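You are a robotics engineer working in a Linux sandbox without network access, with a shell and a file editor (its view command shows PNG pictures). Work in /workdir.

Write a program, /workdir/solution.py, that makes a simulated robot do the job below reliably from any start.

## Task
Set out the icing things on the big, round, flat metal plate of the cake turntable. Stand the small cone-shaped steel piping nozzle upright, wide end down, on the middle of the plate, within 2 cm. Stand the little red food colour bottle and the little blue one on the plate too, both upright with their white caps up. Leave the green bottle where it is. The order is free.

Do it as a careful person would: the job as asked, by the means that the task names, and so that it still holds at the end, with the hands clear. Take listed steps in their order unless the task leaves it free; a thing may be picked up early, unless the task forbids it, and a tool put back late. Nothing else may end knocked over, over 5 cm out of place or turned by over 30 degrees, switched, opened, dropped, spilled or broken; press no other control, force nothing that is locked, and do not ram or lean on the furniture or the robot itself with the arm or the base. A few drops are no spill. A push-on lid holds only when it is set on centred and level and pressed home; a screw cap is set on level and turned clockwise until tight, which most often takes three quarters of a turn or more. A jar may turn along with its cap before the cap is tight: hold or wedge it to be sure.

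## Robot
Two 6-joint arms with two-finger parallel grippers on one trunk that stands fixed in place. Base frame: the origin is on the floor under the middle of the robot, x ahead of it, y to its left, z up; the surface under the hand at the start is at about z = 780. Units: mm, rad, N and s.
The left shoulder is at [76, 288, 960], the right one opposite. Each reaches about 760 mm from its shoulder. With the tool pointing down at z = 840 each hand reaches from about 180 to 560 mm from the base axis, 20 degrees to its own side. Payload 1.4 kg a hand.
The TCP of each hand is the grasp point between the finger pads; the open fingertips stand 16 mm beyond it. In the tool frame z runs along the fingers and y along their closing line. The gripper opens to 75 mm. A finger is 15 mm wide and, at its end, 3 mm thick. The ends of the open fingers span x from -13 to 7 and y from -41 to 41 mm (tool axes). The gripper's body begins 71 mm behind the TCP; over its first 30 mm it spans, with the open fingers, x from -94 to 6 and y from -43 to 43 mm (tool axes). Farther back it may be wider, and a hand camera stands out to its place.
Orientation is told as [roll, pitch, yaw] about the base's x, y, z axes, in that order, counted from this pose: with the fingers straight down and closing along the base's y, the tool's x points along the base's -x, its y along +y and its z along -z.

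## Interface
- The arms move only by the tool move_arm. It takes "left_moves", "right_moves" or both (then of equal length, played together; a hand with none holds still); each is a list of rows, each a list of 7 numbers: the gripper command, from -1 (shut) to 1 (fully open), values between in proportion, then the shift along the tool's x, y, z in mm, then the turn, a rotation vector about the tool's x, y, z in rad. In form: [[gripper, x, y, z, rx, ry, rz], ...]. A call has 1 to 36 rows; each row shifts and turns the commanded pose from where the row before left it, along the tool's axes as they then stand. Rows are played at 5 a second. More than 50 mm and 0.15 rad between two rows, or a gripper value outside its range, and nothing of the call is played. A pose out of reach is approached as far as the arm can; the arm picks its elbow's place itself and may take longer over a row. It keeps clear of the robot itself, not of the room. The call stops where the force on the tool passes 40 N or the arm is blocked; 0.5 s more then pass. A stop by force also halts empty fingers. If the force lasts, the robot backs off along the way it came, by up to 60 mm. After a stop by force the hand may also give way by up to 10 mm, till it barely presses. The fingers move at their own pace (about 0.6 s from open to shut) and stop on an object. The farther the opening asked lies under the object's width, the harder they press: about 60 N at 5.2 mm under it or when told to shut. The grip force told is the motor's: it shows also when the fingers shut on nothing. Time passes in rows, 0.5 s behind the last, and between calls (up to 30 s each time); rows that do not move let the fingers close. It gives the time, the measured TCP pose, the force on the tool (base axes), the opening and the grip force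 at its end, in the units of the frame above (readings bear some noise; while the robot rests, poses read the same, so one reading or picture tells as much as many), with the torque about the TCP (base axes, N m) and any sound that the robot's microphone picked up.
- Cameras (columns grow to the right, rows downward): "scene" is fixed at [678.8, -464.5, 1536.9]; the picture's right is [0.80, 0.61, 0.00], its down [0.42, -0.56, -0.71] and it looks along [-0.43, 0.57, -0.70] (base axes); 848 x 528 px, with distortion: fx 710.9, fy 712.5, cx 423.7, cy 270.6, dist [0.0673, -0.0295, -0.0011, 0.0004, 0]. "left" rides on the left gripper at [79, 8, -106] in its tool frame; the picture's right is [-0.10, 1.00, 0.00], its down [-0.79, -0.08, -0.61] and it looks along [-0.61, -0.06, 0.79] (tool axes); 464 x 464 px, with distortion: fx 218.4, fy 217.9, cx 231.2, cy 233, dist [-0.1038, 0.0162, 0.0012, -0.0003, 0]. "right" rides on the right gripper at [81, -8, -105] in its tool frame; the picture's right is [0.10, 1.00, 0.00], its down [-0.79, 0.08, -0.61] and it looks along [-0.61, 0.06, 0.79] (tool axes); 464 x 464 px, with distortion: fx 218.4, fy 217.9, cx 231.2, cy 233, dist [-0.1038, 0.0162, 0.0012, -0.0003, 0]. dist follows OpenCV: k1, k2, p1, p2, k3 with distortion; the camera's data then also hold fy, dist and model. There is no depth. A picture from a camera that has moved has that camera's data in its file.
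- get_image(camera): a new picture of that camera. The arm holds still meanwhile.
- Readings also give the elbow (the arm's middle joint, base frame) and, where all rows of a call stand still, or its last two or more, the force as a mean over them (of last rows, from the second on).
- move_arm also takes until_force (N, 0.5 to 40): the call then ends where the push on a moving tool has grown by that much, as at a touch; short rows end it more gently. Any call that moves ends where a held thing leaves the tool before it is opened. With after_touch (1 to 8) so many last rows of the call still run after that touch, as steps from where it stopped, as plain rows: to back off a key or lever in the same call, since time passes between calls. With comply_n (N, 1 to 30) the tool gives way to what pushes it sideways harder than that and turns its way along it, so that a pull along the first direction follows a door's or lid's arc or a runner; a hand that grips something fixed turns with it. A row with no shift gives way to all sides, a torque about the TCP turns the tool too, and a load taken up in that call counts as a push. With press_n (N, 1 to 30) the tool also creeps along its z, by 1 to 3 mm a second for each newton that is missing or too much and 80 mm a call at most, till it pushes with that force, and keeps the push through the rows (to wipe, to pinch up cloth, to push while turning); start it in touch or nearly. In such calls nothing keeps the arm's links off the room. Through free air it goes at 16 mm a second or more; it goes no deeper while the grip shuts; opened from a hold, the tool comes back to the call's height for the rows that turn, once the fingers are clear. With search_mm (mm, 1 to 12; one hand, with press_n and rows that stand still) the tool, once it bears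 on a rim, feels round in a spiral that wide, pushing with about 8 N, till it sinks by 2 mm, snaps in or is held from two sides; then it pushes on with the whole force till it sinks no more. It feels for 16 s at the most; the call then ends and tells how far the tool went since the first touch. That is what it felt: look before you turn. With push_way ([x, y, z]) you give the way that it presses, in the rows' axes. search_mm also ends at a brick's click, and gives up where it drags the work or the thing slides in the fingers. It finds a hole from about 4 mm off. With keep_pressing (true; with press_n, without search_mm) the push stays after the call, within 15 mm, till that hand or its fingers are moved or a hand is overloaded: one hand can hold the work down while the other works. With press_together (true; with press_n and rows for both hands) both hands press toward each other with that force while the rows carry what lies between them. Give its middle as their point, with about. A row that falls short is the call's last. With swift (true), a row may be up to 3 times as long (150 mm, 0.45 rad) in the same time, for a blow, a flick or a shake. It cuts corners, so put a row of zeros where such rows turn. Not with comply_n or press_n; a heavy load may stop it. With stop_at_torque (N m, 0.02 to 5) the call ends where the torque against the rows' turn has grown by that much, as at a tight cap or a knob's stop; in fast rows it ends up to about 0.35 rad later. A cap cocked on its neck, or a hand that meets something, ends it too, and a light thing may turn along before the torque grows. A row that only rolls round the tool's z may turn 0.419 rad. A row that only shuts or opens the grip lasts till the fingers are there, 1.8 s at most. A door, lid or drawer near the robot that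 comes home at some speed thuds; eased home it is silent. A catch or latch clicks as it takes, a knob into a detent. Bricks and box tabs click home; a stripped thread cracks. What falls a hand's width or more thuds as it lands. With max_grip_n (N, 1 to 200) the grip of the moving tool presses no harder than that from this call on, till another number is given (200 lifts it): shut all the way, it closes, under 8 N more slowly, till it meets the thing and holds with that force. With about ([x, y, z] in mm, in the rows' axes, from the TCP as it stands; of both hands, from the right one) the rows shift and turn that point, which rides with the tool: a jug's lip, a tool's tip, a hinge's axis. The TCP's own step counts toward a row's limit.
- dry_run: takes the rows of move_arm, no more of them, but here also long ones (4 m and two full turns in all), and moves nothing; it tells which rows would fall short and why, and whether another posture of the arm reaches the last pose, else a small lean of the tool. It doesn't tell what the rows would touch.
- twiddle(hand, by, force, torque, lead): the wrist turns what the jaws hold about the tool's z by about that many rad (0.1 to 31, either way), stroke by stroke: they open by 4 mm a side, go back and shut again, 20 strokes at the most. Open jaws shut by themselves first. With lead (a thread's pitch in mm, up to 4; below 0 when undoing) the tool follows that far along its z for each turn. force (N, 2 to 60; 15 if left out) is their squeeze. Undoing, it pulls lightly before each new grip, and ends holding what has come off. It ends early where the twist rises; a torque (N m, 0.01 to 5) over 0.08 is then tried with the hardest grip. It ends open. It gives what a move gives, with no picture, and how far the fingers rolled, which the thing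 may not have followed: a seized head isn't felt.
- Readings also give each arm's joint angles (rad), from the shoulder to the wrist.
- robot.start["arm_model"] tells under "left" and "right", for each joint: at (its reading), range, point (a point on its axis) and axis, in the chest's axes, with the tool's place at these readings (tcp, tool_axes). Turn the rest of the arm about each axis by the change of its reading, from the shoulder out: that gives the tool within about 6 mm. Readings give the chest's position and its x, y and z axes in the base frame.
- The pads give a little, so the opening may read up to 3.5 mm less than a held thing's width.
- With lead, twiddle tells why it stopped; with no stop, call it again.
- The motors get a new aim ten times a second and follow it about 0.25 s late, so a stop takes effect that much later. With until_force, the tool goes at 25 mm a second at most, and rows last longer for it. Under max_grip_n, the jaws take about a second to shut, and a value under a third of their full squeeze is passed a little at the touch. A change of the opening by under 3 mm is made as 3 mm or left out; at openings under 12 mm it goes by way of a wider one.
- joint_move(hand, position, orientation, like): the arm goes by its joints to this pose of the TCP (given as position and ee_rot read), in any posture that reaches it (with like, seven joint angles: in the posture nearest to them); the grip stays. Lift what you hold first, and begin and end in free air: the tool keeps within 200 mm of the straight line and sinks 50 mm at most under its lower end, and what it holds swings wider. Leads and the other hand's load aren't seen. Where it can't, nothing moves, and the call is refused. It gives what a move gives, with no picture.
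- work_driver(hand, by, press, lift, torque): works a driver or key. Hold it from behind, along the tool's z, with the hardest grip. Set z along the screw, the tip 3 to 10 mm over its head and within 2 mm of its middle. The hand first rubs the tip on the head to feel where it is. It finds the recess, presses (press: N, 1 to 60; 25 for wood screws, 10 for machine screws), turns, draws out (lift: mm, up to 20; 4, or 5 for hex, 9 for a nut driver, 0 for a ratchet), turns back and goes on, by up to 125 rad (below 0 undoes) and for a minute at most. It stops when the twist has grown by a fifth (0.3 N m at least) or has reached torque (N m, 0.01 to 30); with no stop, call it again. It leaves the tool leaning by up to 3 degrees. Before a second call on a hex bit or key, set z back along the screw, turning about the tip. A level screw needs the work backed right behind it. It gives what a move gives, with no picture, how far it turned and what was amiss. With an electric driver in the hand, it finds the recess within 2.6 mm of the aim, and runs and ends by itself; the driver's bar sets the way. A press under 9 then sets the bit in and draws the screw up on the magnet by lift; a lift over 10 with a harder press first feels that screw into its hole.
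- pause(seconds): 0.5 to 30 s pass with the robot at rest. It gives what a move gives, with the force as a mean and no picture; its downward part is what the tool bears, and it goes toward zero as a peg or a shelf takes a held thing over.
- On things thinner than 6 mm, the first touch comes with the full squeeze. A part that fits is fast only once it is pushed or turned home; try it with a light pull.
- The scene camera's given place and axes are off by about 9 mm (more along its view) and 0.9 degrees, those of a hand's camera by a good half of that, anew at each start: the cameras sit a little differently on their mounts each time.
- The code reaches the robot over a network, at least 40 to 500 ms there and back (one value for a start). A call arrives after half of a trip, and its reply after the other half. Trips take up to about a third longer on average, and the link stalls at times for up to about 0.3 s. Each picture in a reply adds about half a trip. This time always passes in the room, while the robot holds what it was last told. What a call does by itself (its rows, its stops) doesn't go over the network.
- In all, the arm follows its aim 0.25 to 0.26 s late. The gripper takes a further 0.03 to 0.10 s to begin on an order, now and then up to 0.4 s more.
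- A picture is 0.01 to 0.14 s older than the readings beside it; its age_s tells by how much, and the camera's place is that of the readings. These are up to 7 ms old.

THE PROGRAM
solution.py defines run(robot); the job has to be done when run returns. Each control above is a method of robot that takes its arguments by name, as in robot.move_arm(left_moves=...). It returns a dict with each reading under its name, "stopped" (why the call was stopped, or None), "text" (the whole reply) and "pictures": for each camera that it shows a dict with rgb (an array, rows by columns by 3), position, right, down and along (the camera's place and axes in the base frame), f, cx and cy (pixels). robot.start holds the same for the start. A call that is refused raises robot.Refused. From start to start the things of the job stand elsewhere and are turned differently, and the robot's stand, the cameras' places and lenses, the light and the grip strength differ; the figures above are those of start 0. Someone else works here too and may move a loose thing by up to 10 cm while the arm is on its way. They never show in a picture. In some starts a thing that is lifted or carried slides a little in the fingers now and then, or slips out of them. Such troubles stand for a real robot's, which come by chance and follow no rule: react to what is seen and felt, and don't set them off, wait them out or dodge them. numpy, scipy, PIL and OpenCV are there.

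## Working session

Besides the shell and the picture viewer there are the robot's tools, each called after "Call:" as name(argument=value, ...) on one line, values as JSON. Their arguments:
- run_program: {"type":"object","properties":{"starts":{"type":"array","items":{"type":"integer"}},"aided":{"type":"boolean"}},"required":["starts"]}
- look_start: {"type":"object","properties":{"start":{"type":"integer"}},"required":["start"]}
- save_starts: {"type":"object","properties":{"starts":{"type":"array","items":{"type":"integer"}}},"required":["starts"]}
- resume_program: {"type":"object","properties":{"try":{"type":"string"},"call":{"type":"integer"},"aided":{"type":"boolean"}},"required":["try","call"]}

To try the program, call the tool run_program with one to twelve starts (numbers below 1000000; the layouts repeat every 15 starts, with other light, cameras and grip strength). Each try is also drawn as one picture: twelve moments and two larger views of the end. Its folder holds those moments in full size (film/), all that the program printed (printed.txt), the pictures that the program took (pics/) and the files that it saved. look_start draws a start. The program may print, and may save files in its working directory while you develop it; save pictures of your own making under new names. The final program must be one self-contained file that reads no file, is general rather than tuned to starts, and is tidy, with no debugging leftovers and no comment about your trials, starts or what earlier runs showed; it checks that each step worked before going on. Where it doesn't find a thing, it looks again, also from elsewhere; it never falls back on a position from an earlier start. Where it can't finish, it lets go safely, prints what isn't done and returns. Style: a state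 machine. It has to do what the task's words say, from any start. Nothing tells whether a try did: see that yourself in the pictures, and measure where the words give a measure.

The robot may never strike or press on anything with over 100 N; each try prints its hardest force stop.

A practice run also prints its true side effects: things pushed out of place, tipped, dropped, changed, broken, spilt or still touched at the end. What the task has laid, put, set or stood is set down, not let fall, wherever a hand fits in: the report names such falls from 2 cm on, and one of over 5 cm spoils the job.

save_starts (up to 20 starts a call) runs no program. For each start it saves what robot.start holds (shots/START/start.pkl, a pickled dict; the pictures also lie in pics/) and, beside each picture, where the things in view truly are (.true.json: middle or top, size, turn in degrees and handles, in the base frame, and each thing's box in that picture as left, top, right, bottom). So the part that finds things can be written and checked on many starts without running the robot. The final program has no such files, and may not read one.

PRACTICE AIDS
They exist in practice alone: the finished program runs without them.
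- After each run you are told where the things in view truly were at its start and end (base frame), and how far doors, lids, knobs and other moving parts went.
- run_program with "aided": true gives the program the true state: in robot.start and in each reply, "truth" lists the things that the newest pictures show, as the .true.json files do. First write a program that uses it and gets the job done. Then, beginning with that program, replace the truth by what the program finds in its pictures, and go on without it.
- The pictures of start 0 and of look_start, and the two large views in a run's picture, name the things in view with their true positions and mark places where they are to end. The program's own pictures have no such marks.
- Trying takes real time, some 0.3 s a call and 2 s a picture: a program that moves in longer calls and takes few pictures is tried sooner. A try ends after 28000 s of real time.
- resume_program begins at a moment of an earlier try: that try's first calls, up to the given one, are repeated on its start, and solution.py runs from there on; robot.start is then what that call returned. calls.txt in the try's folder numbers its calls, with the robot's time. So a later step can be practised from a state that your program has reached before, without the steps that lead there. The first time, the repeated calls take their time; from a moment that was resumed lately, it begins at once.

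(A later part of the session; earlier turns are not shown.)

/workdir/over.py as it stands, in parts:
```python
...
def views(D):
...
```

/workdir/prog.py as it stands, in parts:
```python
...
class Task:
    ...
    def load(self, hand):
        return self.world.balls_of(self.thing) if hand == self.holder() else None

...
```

```bash
cd /workdir && cat > t_wb2.py <<'E'
import pickle,numpy as np
np.set_printoptions(precision=2,suppress=True,linewidth=200)
rows=pickle.load(open('/tmp/wb0.pkl','rb'))+pickle.load(open('/tmp/wb1.pkl','rb'))
def ch(c,o=8): l=np.log(np.asarray(c,float)+o); return np.stack([l[...,0]-l[...,1],l[...,2]-l[...,1]],-1)
print(len(rows), len({r['run'] for r in rows}))
q=lambda a:np.percentile(a,(0.2,2,50,98,99.8))
for k in ('table','hand','all'):
    a=np.array([ch(r[k]) for r in rows if r.get(k) is not None]); print(k,len(a),q(a[:,0]),q(a[:,1]))
for cams in (('left','right'),('scene',)):
  for ref in (None,'table','hand','all'):
    if ref=='hand' and cams==('scene',): continue
    print('==',cams,ref)
    for k in ('blue','green','red','bluecap','nozzle'):
        a=np.array([np.median(ch(r[k]),axis=0)-(ch(r[ref]) if ref else 0) for r in rows if r['cam'] in cams and len(r.get(k,()))>1 and (not ref or r.get(ref) is not None)])
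        print(f'{k:8}{len(a):5} warm',q(a[:,0]),'sd %.3f'%a[:,0].std(),' cool',q(a[:,1]),'sd %.3f'%a[:,1].std())
E
python3 t_wb2.py
```

```text
1962 56
table 1866 [0.21 0.23 0.3  0.35 0.37] [-0.73 -0.71 -0.64 -0.57 -0.54]
hand 1762 [0.03 0.08 0.17 0.31 0.35] [-0.78 -0.6  -0.31 -0.15 -0.13]
all 1962 [0.06 0.12 0.24 0.34 0.37] [-0.82 -0.75 -0.57 -0.29 -0.22]
== ('left', 'right') None
blue      682 warm [-0.38 -0.34 -0.2  -0.07 -0.04] sd 0.060  cool [-0.15 -0.08  0.08  0.31  0.34] sd 0.114
green     408 warm [-0.32 -0.28 -0.2  -0.12 -0.04] sd 0.042  cool [-1.05 -1.02 -0.87 -0.68 -0.6 ] sd 0.082
red       791 warm [0.77 1.01 1.22 1.41 1.48] sd 0.101  cool [-0.81 -0.76 -0.54 -0.11  0.05] sd 0.171
bluecap   650 warm [0.01 0.05 0.15 0.28 0.33] sd 0.053  cool [-0.55 -0.48 -0.29 -0.07 -0.04] sd 0.104
nozzle    686 warm [-0.02  0.02  0.22  0.4   0.49] sd 0.099  cool [-0.71 -0.66 -0.39  0.02  0.05] sd 0.191
== ('left', 'right') table
blue      672 warm [-0.66 -0.62 -0.5  -0.39 -0.32] sd 0.054  cool [0.49 0.57 0.72 0.96 0.99] sd 0.109
green     408 warm [-0.6  -0.57 -0.5  -0.42 -0.34] sd 0.033  cool [-0.4  -0.38 -0.24 -0.06 -0.01] sd 0.079
red       774 warm [0.5  0.71 0.92 1.11 1.18] sd 0.100  cool [-0.18 -0.13  0.1   0.52  0.65] sd 0.170
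bluecap   642 warm [-0.28 -0.23 -0.14 -0.01  0.03] sd 0.048  cool [0.09 0.16 0.35 0.57 0.6 ] sd 0.099
nozzle    648 warm [-0.29 -0.27 -0.07  0.09  0.22] sd 0.095  cool [-0.08 -0.01  0.27  0.66  0.72] sd 0.192
== ('left', 'right') hand
blue      682 warm [-0.61 -0.56 -0.4  -0.29 -0.22] sd 0.066  cool [0.16 0.2  0.43 0.84 1.08] sd 0.152
green     408 warm [-0.59 -0.54 -0.39 -0.28 -0.27] sd 0.059  cool [-0.86 -0.79 -0.51 -0.13  0.15] sd 0.160
red       791 warm [0.53 0.79 1.05 1.26 1.36] sd 0.113  cool [-0.51 -0.45 -0.22  0.27  0.62] sd 0.185
bluecap   650 warm [-0.25 -0.18 -0.03  0.07  0.13] sd 0.058  cool [-0.3  -0.16  0.06  0.39  0.72] sd 0.141
nozzle    686 warm [-0.27 -0.19  0.04  0.25  0.36] sd 0.113  cool [-0.45 -0.37 -0.07  0.4   0.78] sd 0.208
== ('left', 'right') all
blue      682 warm [-0.65 -0.61 -0.48 -0.35 -0.29] sd 0.064  cool [0.31 0.39 0.72 0.95 1.01] sd 0.143
green     408 warm [-0.58 -0.57 -0.48 -0.36 -0.33] sd 0.051  cool [-0.58 -0.5  -0.22 -0.04  0.02] sd 0.124
red       791 warm [0.47 0.72 0.99 1.16 1.26] sd 0.112  cool [-0.41 -0.37  0.02  0.56  0.71] sd 0.229
bluecap   650 warm [-0.28 -0.22 -0.11 -0.    0.03] sd 0.050  cool [-0.    0.09  0.35  0.57  0.63] sd 0.123
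nozzle    686 warm [-0.31 -0.25 -0.04  0.21  0.29] sd 0.125  cool [-0.32 -0.29  0.21  0.67  0.74] sd 0.258
== ('scene',) None
blue      104 warm [-0.28 -0.28 -0.2  -0.12 -0.11] sd 0.039  cool [-0.11 -0.1   0.04  0.21  0.22] sd 0.091
green      97 warm [-0.27 -0.26 -0.2  -0.13 -0.1 ] sd 0.030  cool [-1.04 -1.02 -0.93 -0.69 -0.68] sd 0.100
red        89 warm [0.96 1.09 1.29 1.43 1.46] sd 0.087  cool [-0.9  -0.84 -0.63 -0.3  -0.24] sd 0.145
bluecap   104 warm [0.09 0.09 0.16 0.21 0.21] sd 0.031  cool [-0.46 -0.46 -0.31 -0.2  -0.17] sd 0.081
nozzle     47 warm [0.07 0.07 0.17 0.33 0.33] sd 0.073  cool [-0.64 -0.6  -0.35 -0.19 -0.18] sd 0.093
== ('scene',) table
blue      104 warm [-0.6  -0.59 -0.48 -0.43 -0.42] sd 0.029  cool [0.48 0.5  0.63 0.87 0.88] sd 0.098
green      97 warm [-0.52 -0.51 -0.47 -0.44 -0.42] sd 0.021  cool [-0.42 -0.41 -0.35 -0.06 -0.04] sd 0.108
red        89 warm [0.69 0.83 1.   1.13 1.14] sd 0.075  cool [-0.29 -0.21 -0.02  0.35  0.38] sd 0.150
bluecap   104 warm [-0.2  -0.18 -0.13 -0.09 -0.08] sd 0.022  cool [0.13 0.14 0.28 0.46 0.47] sd 0.088
nozzle     47 warm [-0.18 -0.16 -0.13  0.04  0.05] sd 0.057  cool [-0.03  0.02  0.25  0.46  0.47] sd 0.102
== ('scene',) all
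blue      104 warm [-0.48 -0.48 -0.37 -0.31 -0.29] sd 0.048  cool [0.31 0.31 0.51 0.81 0.82] sd 0.142
green      97 warm [-0.46 -0.46 -0.36 -0.28 -0.27] sd 0.041  cool [-0.67 -0.65 -0.52 -0.16 -0.15] sd 0.157
red        89 warm [0.84 0.95 1.12 1.26 1.29] sd 0.074  cool [-0.55 -0.43 -0.18  0.25  0.27] sd 0.186
bluecap   104 warm [-0.13 -0.13 -0.03  0.07  0.07] sd 0.048  cool [-0.05 -0.04  0.17  0.39  0.4 ] sd 0.132
nozzle     47 warm [-0.14 -0.14 -0.01  0.18  0.19] sd 0.080  cool [-0.25 -0.25  0.12  0.37  0.4 ] sd 0.133
```

```bash
cd /workdir && cat > t_wb3.py <<'E'
import pickle,numpy as np,cv2,glob
from over import views
np.set_printoptions(precision=3,suppress=True,linewidth=200)
rows={(r['run'],r['i'],r['cam']):r for r in pickle.load(open('/tmp/wb0.pkl','rb'))+pickle.load(open('/tmp/wb1.pkl','rb'))}
def ch(c,o=8): l=np.log(np.asarray(c,float)+o); return np.stack([l[...,0]-l[...,1],l[...,2]-l[...,1]],-1)
def est(rgb,box):
    rgb=cv2.GaussianBlur(np.float32(rgb),(0,0),.7)[::4,::4]; c=ch(rgb).reshape(-1,2)
    m=np.all(np.abs(c-(0.3,-0.65))<box,axis=1)&(rgb[...,0].ravel()>100)
    return np.median(c[m],axis=0),m.mean()
out=[]
for f in sorted(glob.glob('runs/*/log.pkl')):
    run=f.split('/')[1]
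    if run<'018': continue
    for i,name,pic,r,ws,truth in views(pickle.load(open(f,'rb'))):
        R=rows[run,i,name]; R['e']=[est(pic['rgb'],b) for b in ((.3,.3),(.25,.2))]; out.append(R)
pickle.dump(out,open('/tmp/wb3.pkl','wb'))
q=lambda a:np.percentile(a,(0,0.5,5,50,95,99.5,100))
for k in (0,1):
    d=np.array([R['e'][k][0]-ch(R['table']) for R in out if R['table'] is not None]); print(k,q(d[:,0]),q(d[:,1]),'share',q([R['e'][k][1] for R in out]))
    for t in ('blue','green','red','bluecap','redcap','nozzle'):
        a=np.array([np.median(ch(R[t]),axis=0)-R['e'][k][0]+(0.3,-0.65) for R in out if len(R.get(t,()))>1]); print(f'  {t:8}',q(a[:,0]).round(2),q(a[:,1]).round(2))
for f in sorted(glob.glob('runs/036_start142/pics/0[67]*_right.png')): print(est(cv2.imread(f)[...,::-1],(.3,.3))[0],end=' ')
print()
a=np.array([est(cv2.imread(f)[...,::-1],(.3,.3))[0] for f in glob.glob('runs/0[23]*/pics/000_*.png')]); print(len(a),q(a[:,0]),q(a[:,1]))
E
python3 t_wb3.py
```

```text
0 [-0.098 -0.076 -0.041 -0.011  0.014  0.033  0.053] [-0.068 -0.034 -0.009  0.038  0.109  0.171  0.273] share [0.035 0.157 0.262 0.44  0.595 0.672 0.725]
  blue     [-0.37 -0.34 -0.29 -0.18 -0.12 -0.05 -0.04] [-0.2  -0.17 -0.13  0.02  0.23  0.28  0.29]
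  green    [-0.29 -0.28 -0.24 -0.19 -0.13 -0.09 -0.04] [-1.17 -1.14 -1.06 -0.93 -0.76 -0.71 -0.67]
  red      [0.55 0.88 1.07 1.25 1.39 1.44 1.52] [-0.96 -0.86 -0.8  -0.61 -0.26 -0.05  0.03]
  bluecap  [0.02 0.04 0.11 0.17 0.25 0.29 0.31] [-0.6  -0.55 -0.5  -0.35 -0.16 -0.1  -0.08]
  redcap   [0.03 0.05 0.1  0.17 0.22 0.25 0.28] [-0.67 -0.58 -0.51 -0.38 -0.16 -0.1  -0.07]
  nozzle   [-0.    0.02  0.07  0.24  0.36  0.48  0.54] [-0.81 -0.73 -0.66 -0.46 -0.08 -0.02  0.03]
1 [-0.073 -0.05  -0.03  -0.006  0.017  0.034  0.056] [-0.073 -0.039 -0.015  0.025  0.077  0.114  0.166] share [0.018 0.105 0.214 0.363 0.55  0.624 0.668]
  blue     [-0.38 -0.35 -0.29 -0.19 -0.12 -0.06 -0.05] [-0.2  -0.16 -0.1   0.03  0.24  0.29  0.3 ]
  green    [-0.29 -0.28 -0.25 -0.19 -0.14 -0.1  -0.04] [-1.09 -1.07 -1.04 -0.92 -0.75 -0.7  -0.66]
  red      [0.55 0.88 1.07 1.24 1.38 1.43 1.52] [-0.95 -0.84 -0.78 -0.59 -0.24 -0.05  0.03]
  bluecap  [0.01 0.04 0.1  0.17 0.24 0.28 0.31] [-0.6  -0.53 -0.47 -0.34 -0.15 -0.09 -0.08]
  redcap   [0.03 0.04 0.09 0.16 0.21 0.25 0.27] [-0.54 -0.52 -0.48 -0.36 -0.14 -0.08 -0.06]
  nozzle   [-0.    0.02  0.06  0.23  0.35  0.48  0.53] [-0.77 -0.72 -0.65 -0.43 -0.06 -0.01  0.03]
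[ 0.379 -0.588] [ 0.397 -0.644] [ 0.404 -0.647] [ 0.403 -0.644] [ 0.386 -0.617] [ 0.341 -0.636] [ 0.394 -0.64 ] 
216 [0.216 0.216 0.238 0.279 0.329 0.364 0.383] [-0.688 -0.669 -0.647 -0.599 -0.55  -0.523 -0.489]
```

```bash
cd /workdir; ls; wc -l src/*.py; cat build.sh; cat src/p1.py
```

```text
base.py
build.sh
calib.pkl
calib0.py
calib1.py
col0.py
crops.py
dev.py
fing0.py
fing1.py
lg.sh
over.py
pics
prog.py
replay.py
resid.py
runs
sheet.py
shots
show.py
smoke.py
solution.py
src
src_v1
src_v2
start0
t_aims.py
t_body.py
t_col.py
t_col2.py
t_col3.py
t_col4.py
t_col5.py
t_col6.py
t_creep.py
t_dry.py
t_held.py
t_hole.py
t_hole2.py
t_init.py
t_lie.py
t_lie2.py
t_lieplan.py
t_moves.py
t_opts.py
t_opts2.py
t_plan.py
t_plan2.py
t_plan3.py
t_pull.py
t_rel.py
t_scene.py
t_sink.py
t_sync.py
t_vis0.py
t_wb.py
t_wb2.py
t_wb3.py
v
vis0.py
    20 src/collect.py
    96 src/devlog.py
    25 src/dry.py
    11 src/exp1.py
    25 src/exp_slip.py
    26 src/fric.py
   304 src/p1.py
   728 src/p2.py
   417 src/p3.py
   487 src/p4.py
    59 src/topple.py
  2198 total
#!/bin/bash
cd /workdir
cat src/p1.py src/p2.py src/p3.py src/p4.py > prog.py 2>/dev/null
cp prog.py solution.py
if [ -n "$1" ]; then cat src/$1 >> solution.py; echo "$2" >> solution.py; fi
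"""Stand the piping nozzle and the red and blue bottles on the cake turntable.

The program is a state machine (class Task) on top of four helpers:
  World    fits the known shapes to the pictures. One Kalman filter holds where the
           things are, and how far the joints and cameras are off their readings.
  Room     tells how close a hand would come to anything.
  Planner  picks hand, grip and route, so that one grip serves to take and to set down.
  Arms     turns poses into rows of move_arm.
Units are mm and rad, in the base frame unless said otherwise.
"""
import itertools
import math
from contextlib import suppress
from dataclasses import dataclass, replace
from enum import Enum, auto

import cv2
import numpy as np
from scipy.spatial.distance import cdist
from scipy.spatial.transform import Rotation

# ---------------------------------------------------------------- geometry

UP = np.array([0.0, 0.0, 1.0])


def rot_x(angle):
    c, s = math.cos(angle), math.sin(angle)
    return np.array([[1, 0, 0], [0, c, -s], [0, s, c]])


def rot_y(angle):
    c, s = math.cos(angle), math.sin(angle)
    return np.array([[c, 0, s], [0, 1, 0], [-s, 0, c]])


def rot_z(angle):
    c, s = math.cos(angle), math.sin(angle)
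    return np.array([[c, -s, 0], [s, c, 0], [0, 0, 1]])


def heading(angle):
    """The level unit vector at this angle from the base's x."""
    return np.array([math.cos(angle), math.sin(angle), 0.0])


def azimuth(vector):
    return math.atan2(vector[1], vector[0])


def length(vectors):
    return np.sqrt(np.sum(np.square(vectors), axis=-1))


def dot(a, b):
    return np.sum(a * b, axis=-1)


def ring(count):
    """Level unit vectors, evenly spread round the circle."""
    angles = np.linspace(0, 2 * np.pi, count, endpoint=False)
    return np.stack([np.cos(angles), np.sin(angles), np.zeros(count)], axis=1)


def grid(*axes):
    return np.stack(np.meshgrid(*axes, indexing="ij"), axis=-1).reshape(-1, len(axes))


class Pose:
    """A place p and a turn R."""

    def __init__(self, p, R=np.eye(3)):
        self.p, self.R = np.asarray(p, float), R

    def __call__(self, points):
        return np.asarray(points) @ self.R.T + self.p

    def __matmul__(self, other):
        return Pose(self(other.p), self.R @ other.R)

    def inverse(self):
        return Pose(-self.p @ self.R, self.R.T)

    def shifted(self, shift):
        return Pose(self.p + shift, self.R)

    def backed_off(self, distance):
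        """Drawn back along its own z."""
        return self.shifted(-distance * self.R[:, 2])

    def turn_to(self, other):
        return Rotation.from_matrix(self.R.T @ other.R).as_rotvec()

    def distance(self, other):
        """The shift, or what the turn amounts to at a finger's length, whichever is more."""
        return max(length(other.p - self.p), 50 * length(self.turn_to(other)))

    def steps_to(self, other, shift, turn):
        """Poses on the straight way to the other, at most this far apart."""
        way, axis = other.p - self.p, self.turn_to(other)
        count = max(1, math.ceil(length(way) / shift), math.ceil(length(axis) / turn))
        return [Pose(self.p + t * way, self.R @ Rotation.from_rotvec(t * axis).as_matrix())
                for t in np.arange(1, count + 1) / count]


# ---------------------------------------------------------------- the robot's build

SIDES = {"left": 1, "right": -1}
OTHER_HAND = {"left": "right", "right": "left"}
FINGERS_DOWN = np.diag([-1.0, 1.0, -1.0])
UPPER_ARM = 264.0
FOREARM = np.array([-60.0, 0.0, 245.0])
WRIST_LINK = 74.0
WRIST_TO_TCP = np.array([44.2, 0.0, 166.3])
LONGEST_REACH = 513.0
JOINT_LOW = np.array([-2.583, -1.536, 0.42, -1.536, 0.035, -2.059])
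JOINT_HIGH = np.array([3.019, 2.059, 3.054, 1.536, 3.107, 2.059])
FULL_GAP = 75.0

CAMERA_PLACE = np.array([80.0, 0.0, -106.0])    # in tool axes
PAD = np.array([-2.0, 0.0, 8.0])                # where a gripped thing's axis is to pass
TIP_CORNERS = np.array([(6.0, 0.0, 16.0), (-8.0, 0.0, 16.0)])

# Sections of a finger: tool z, the tool x of its slanted edge, and its thickness.
FINGER_SECTIONS = np.array([(-66, -92, 25), (-56, -92, 23), (-47, -75, 21), (-35, -50, 16),
                            (-22, -37, 11), (-7, -27, 7), (10, -13, 4), (16, -8, 3)], float)
# The edges of a finger that its camera sees: tool x, distance outward from the pad, tool z.
FINGER_OUTLINE = np.array([
    (6.4, 21.7, -47), (6.4, 11, -21.6), (5.7, 7.4, -10.7), (5.8, 2.8, 14.9), (5.8, 0.2, 16.2),
    (-5.2, 0.2, 16.2), (-13, 0.1, 8), (-27.5, 0.7, -8.7), (-45.1, 1.7, -30.1)])


def arm_base(hand):
    return np.array([60.0, 300.0 * SIDES[hand], 960.0])


def tool_axes(yaw, pitch):
    """Fingers leaning by pitch from straight down towards yaw, closing on a level line."""
    return rot_z(yaw) @ rot_y(-pitch) @ FINGERS_DOWN


def on_finger(points, side, gap):
    """Points of a finger, in tool axes."""
    return (points + (0, gap / 2, 0)) * (1, side, 1)


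def finger_skin():
    points = []
    for z in np.linspace(-66, 16, 13):
        edge, thickness = (np.interp(z, *FINGER_SECTIONS[:, (0, k)].T) for k in (1, 2))
        points.append(grid(np.linspace(edge, 6, 2 + int(-edge / 14)), (0, thickness), (z,)))
    return np.concatenate(points)


def body_balls():
    """Centres and radii that cover the gripper's body and its camera, in tool axes."""
    box = grid(np.linspace(-88, 0, 6), np.linspace(-37, 37, 5), (-64, -80, -95))
    others = np.array([(-44, 0, -110, 32), (-44, 0, -135, 32), (10, 0, -124, 12),
                       (35, 0, -124, 12), (60, 0, -124, 14), (88, 8, -117, 18), (88, -8, -117, 18)])
    return np.r_[box, others[:, :3]], np.r_[np.full(len(box), 8.0), others[:, 3]]


FINGER_SKIN = finger_skin()
BODY_CENTRES, BODY_RADII = body_balls()


def arm_links(hand, q):
    """The elbow, the forearm's end, the wrist and the tool at these joint angles."""
    side = SIDES[hand]
    R = rot_z(-side * q[0])
    shoulder = arm_base(hand) + 20 * R[:, 0]
    R = R @ rot_y(q[1])
    elbow = shoulder + UPPER_ARM * R[:, 2]
    R = R @ rot_y(q[2])
    forearm_end = elbow + R @ FOREARM
    R = R @ rot_y(q[3])
    wrist = Pose(forearm_end + WRIST_LINK * R[:, 2], R)
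    R = R @ rot_x(side * (math.pi / 2 - q[4])) @ rot_z(-side * q[5])
    return elbow, forearm_end, wrist, Pose(wrist.p + R @ WRIST_TO_TCP, R)


def tool_pose(hand, q):
    return arm_links(hand, q)[3]


def arm_balls(hand, q, gap):
    """Centres and radii of balls that cover the forearm, the wrist and the hand."""
    elbow, forearm_end, wrist, tool = arm_links(hand, q)
    forearm = np.linspace(elbow, forearm_end, 7)
    fingers = np.concatenate([on_finger(FINGER_SKIN, side, gap) for side in (1, -1)])
    return (np.r_[forearm, wrist([(0, 0, 0), (-50, 0, 0)]), tool(BODY_CENTRES), tool(fingers)],
            np.r_[np.full(9, 42.0), BODY_RADII, np.zeros(len(fingers))])


def joint_angles(hand, pose):
    """The joint angles that give this tool pose, or None where it lies too far off."""
    side = SIDES[hand]
    wrist = pose.p - pose.R @ WRIST_TO_TCP - arm_base(hand)
    swing = azimuth(wrist)
    M = rot_z(-swing) @ pose.R
    lean = math.atan2(M[0, 2], M[2, 2]) % (2 * math.pi)
    out = math.hypot(wrist[0], wrist[1]) - 20 - WRIST_LINK * math.sin(lean)
    up = wrist[2] - WRIST_LINK * math.cos(lean)
    reach, forearm = math.hypot(out, up), math.hypot(*FOREARM)
    if not 100 < reach < LONGEST_REACH:
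        return None
    bend = math.acos((reach ** 2 - UPPER_ARM ** 2 - forearm ** 2) / (2 * UPPER_ARM * forearm))
    shoulder = math.atan2(out, up) - math.atan2(forearm * math.sin(bend),
                                                UPPER_ARM + forearm * math.cos(bend))
    elbow = bend + math.atan2(-FOREARM[0], FOREARM[2])
    return np.array([-side * swing, shoulder, elbow, lean - shoulder - elbow,
                     math.pi / 2 + side * math.asin(np.clip(M[1, 2], -1, 1)),
                     -side * math.atan2(M[1, 0], M[1, 1])])


def read_pose(reading, hand):
    turn = Rotation.from_euler("xyz", reading[hand + "_ee_rot"]).as_matrix()
    return Pose(reading[hand + "_position"], turn @ FINGERS_DOWN)


def read_joints(reading, hand):
    """The six joints that move; the third of the seven readings is a dummy."""
    return np.delete(np.array(reading[hand + "_joint angles"], float), 2)


# ---------------------------------------------------------------- the things' shapes

TABLE_Z = 780.0
PLATE_UNDERSIDE_Z = 862.0
PLATE_Z = 874.0
PLATE_RADIUS = 130.0
FOOT_RADIUS = 85.0
# Radius, underside and top of the plate, and of the discs that cover its foot and stem.
TURNTABLE_DISCS = ((PLATE_RADIUS, PLATE_UNDERSIDE_Z, PLATE_Z), (FOOT_RADIUS, TABLE_Z, TABLE_Z + 14),
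                   (60, TABLE_Z, TABLE_Z + 30), (35, TABLE_Z, PLATE_UNDERSIDE_Z))


@dataclass(frozen=True)
class Shape:
    """A round thing. Profiles and balls are (radius, height over its base)."""
    profiles: tuple     # of its convex parts, from the base up
    balls: tuple        # that fill it, for clearance and for what it hides
    widths: tuple       # (height, what the gripper reads there), where it tapers
    droop: float        # slope of its axis when it lies on its side
    grips: tuple        # (height of the grip, how little it is liked, openings to come in with)
    lying_grips: tuple  # heights at which it is taken when it lies
    force: float        # of any grip; a cone that slips shoots out of a hard one

    @property
    def height(self):
        return self.profiles[-1][-1][1]

    def width_at(self, height):
        return np.interp(height, *zip(*self.widths))

    def height_at(self, width):
        heights, widths = zip(*self.widths[::-1])
        return np.interp(width, widths, heights)

    def balls_at(self, pose):
        radii, heights = np.array(self.balls, float).T
        return pose(heights[:, None] * UP), radii

    def lying_pose(self, spot, angle):
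        """With the rim of its base on this spot, and its top pointing at this azimuth."""
        return Pose(spot + self.width_at(0) / 2 * UP,
                    rot_z(angle) @ rot_y(math.pi / 2 + self.droop))


BOTTLE = Shape(
    profiles=(((12, 0), (12.5, 2), (12.5, 42), (7.4, 50)), ((7.4, 50), (7, 60), (3.1, 74))),
    balls=((13, 12), (13, 22), (13, 31), (13, 39), (8, 53), (7, 62), (5, 70)),
    widths=((42, 25), (50, 14.8), (60, 14), (74, 6)),
    droop=0.0,
    grips=((28, 0, (56, 40)), (38, 0.9, (56, 40)), (61, 4, (44, 30))),
    lying_grips=(24, 34),
    force=20)
NOZZLE = Shape(
    profiles=(((12.2, 0), (12.2, 4.5), (3.7, 42.5)),),
    balls=((12, 10), (9.5, 19), (7, 29), (5, 38)),
    widths=((0, 22), (42.5, 7)),
    droop=0.175,
    grips=((16, 0, (50, 38)), (21, 1.2, (50, 38)), (27, 3, (46, 36))),
    lying_grips=(11, 15),
    force=7)
NOZZLE_HOLE = 2.8       # radius of the opening in its tip


class Thing:
    """One of the small things. Its three numbers in the filter mean, by its posture:
    standing: x and y of its base;  lying: those and the azimuth of its axis;
    held: tool x and z of its base and its turn about the tool's y."""

    def __init__(self, name, shape, colour, slot):
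        self.name, self.shape, self.colour, self.slot = name, shape, colour, slot
        self.posture = None     # None while it isn't known where it is
        self.floor = TABLE_Z    # height of what it rests on
        self.hand = None        # that holds it
        self.sightings = 0      # pictures that have shown it there since it was last missed
        self.last_place = None  # kept when it is lost
        self.may_lie = False    # whether it is also looked for on its side
        self.dropped = False    # since it was last set down
```

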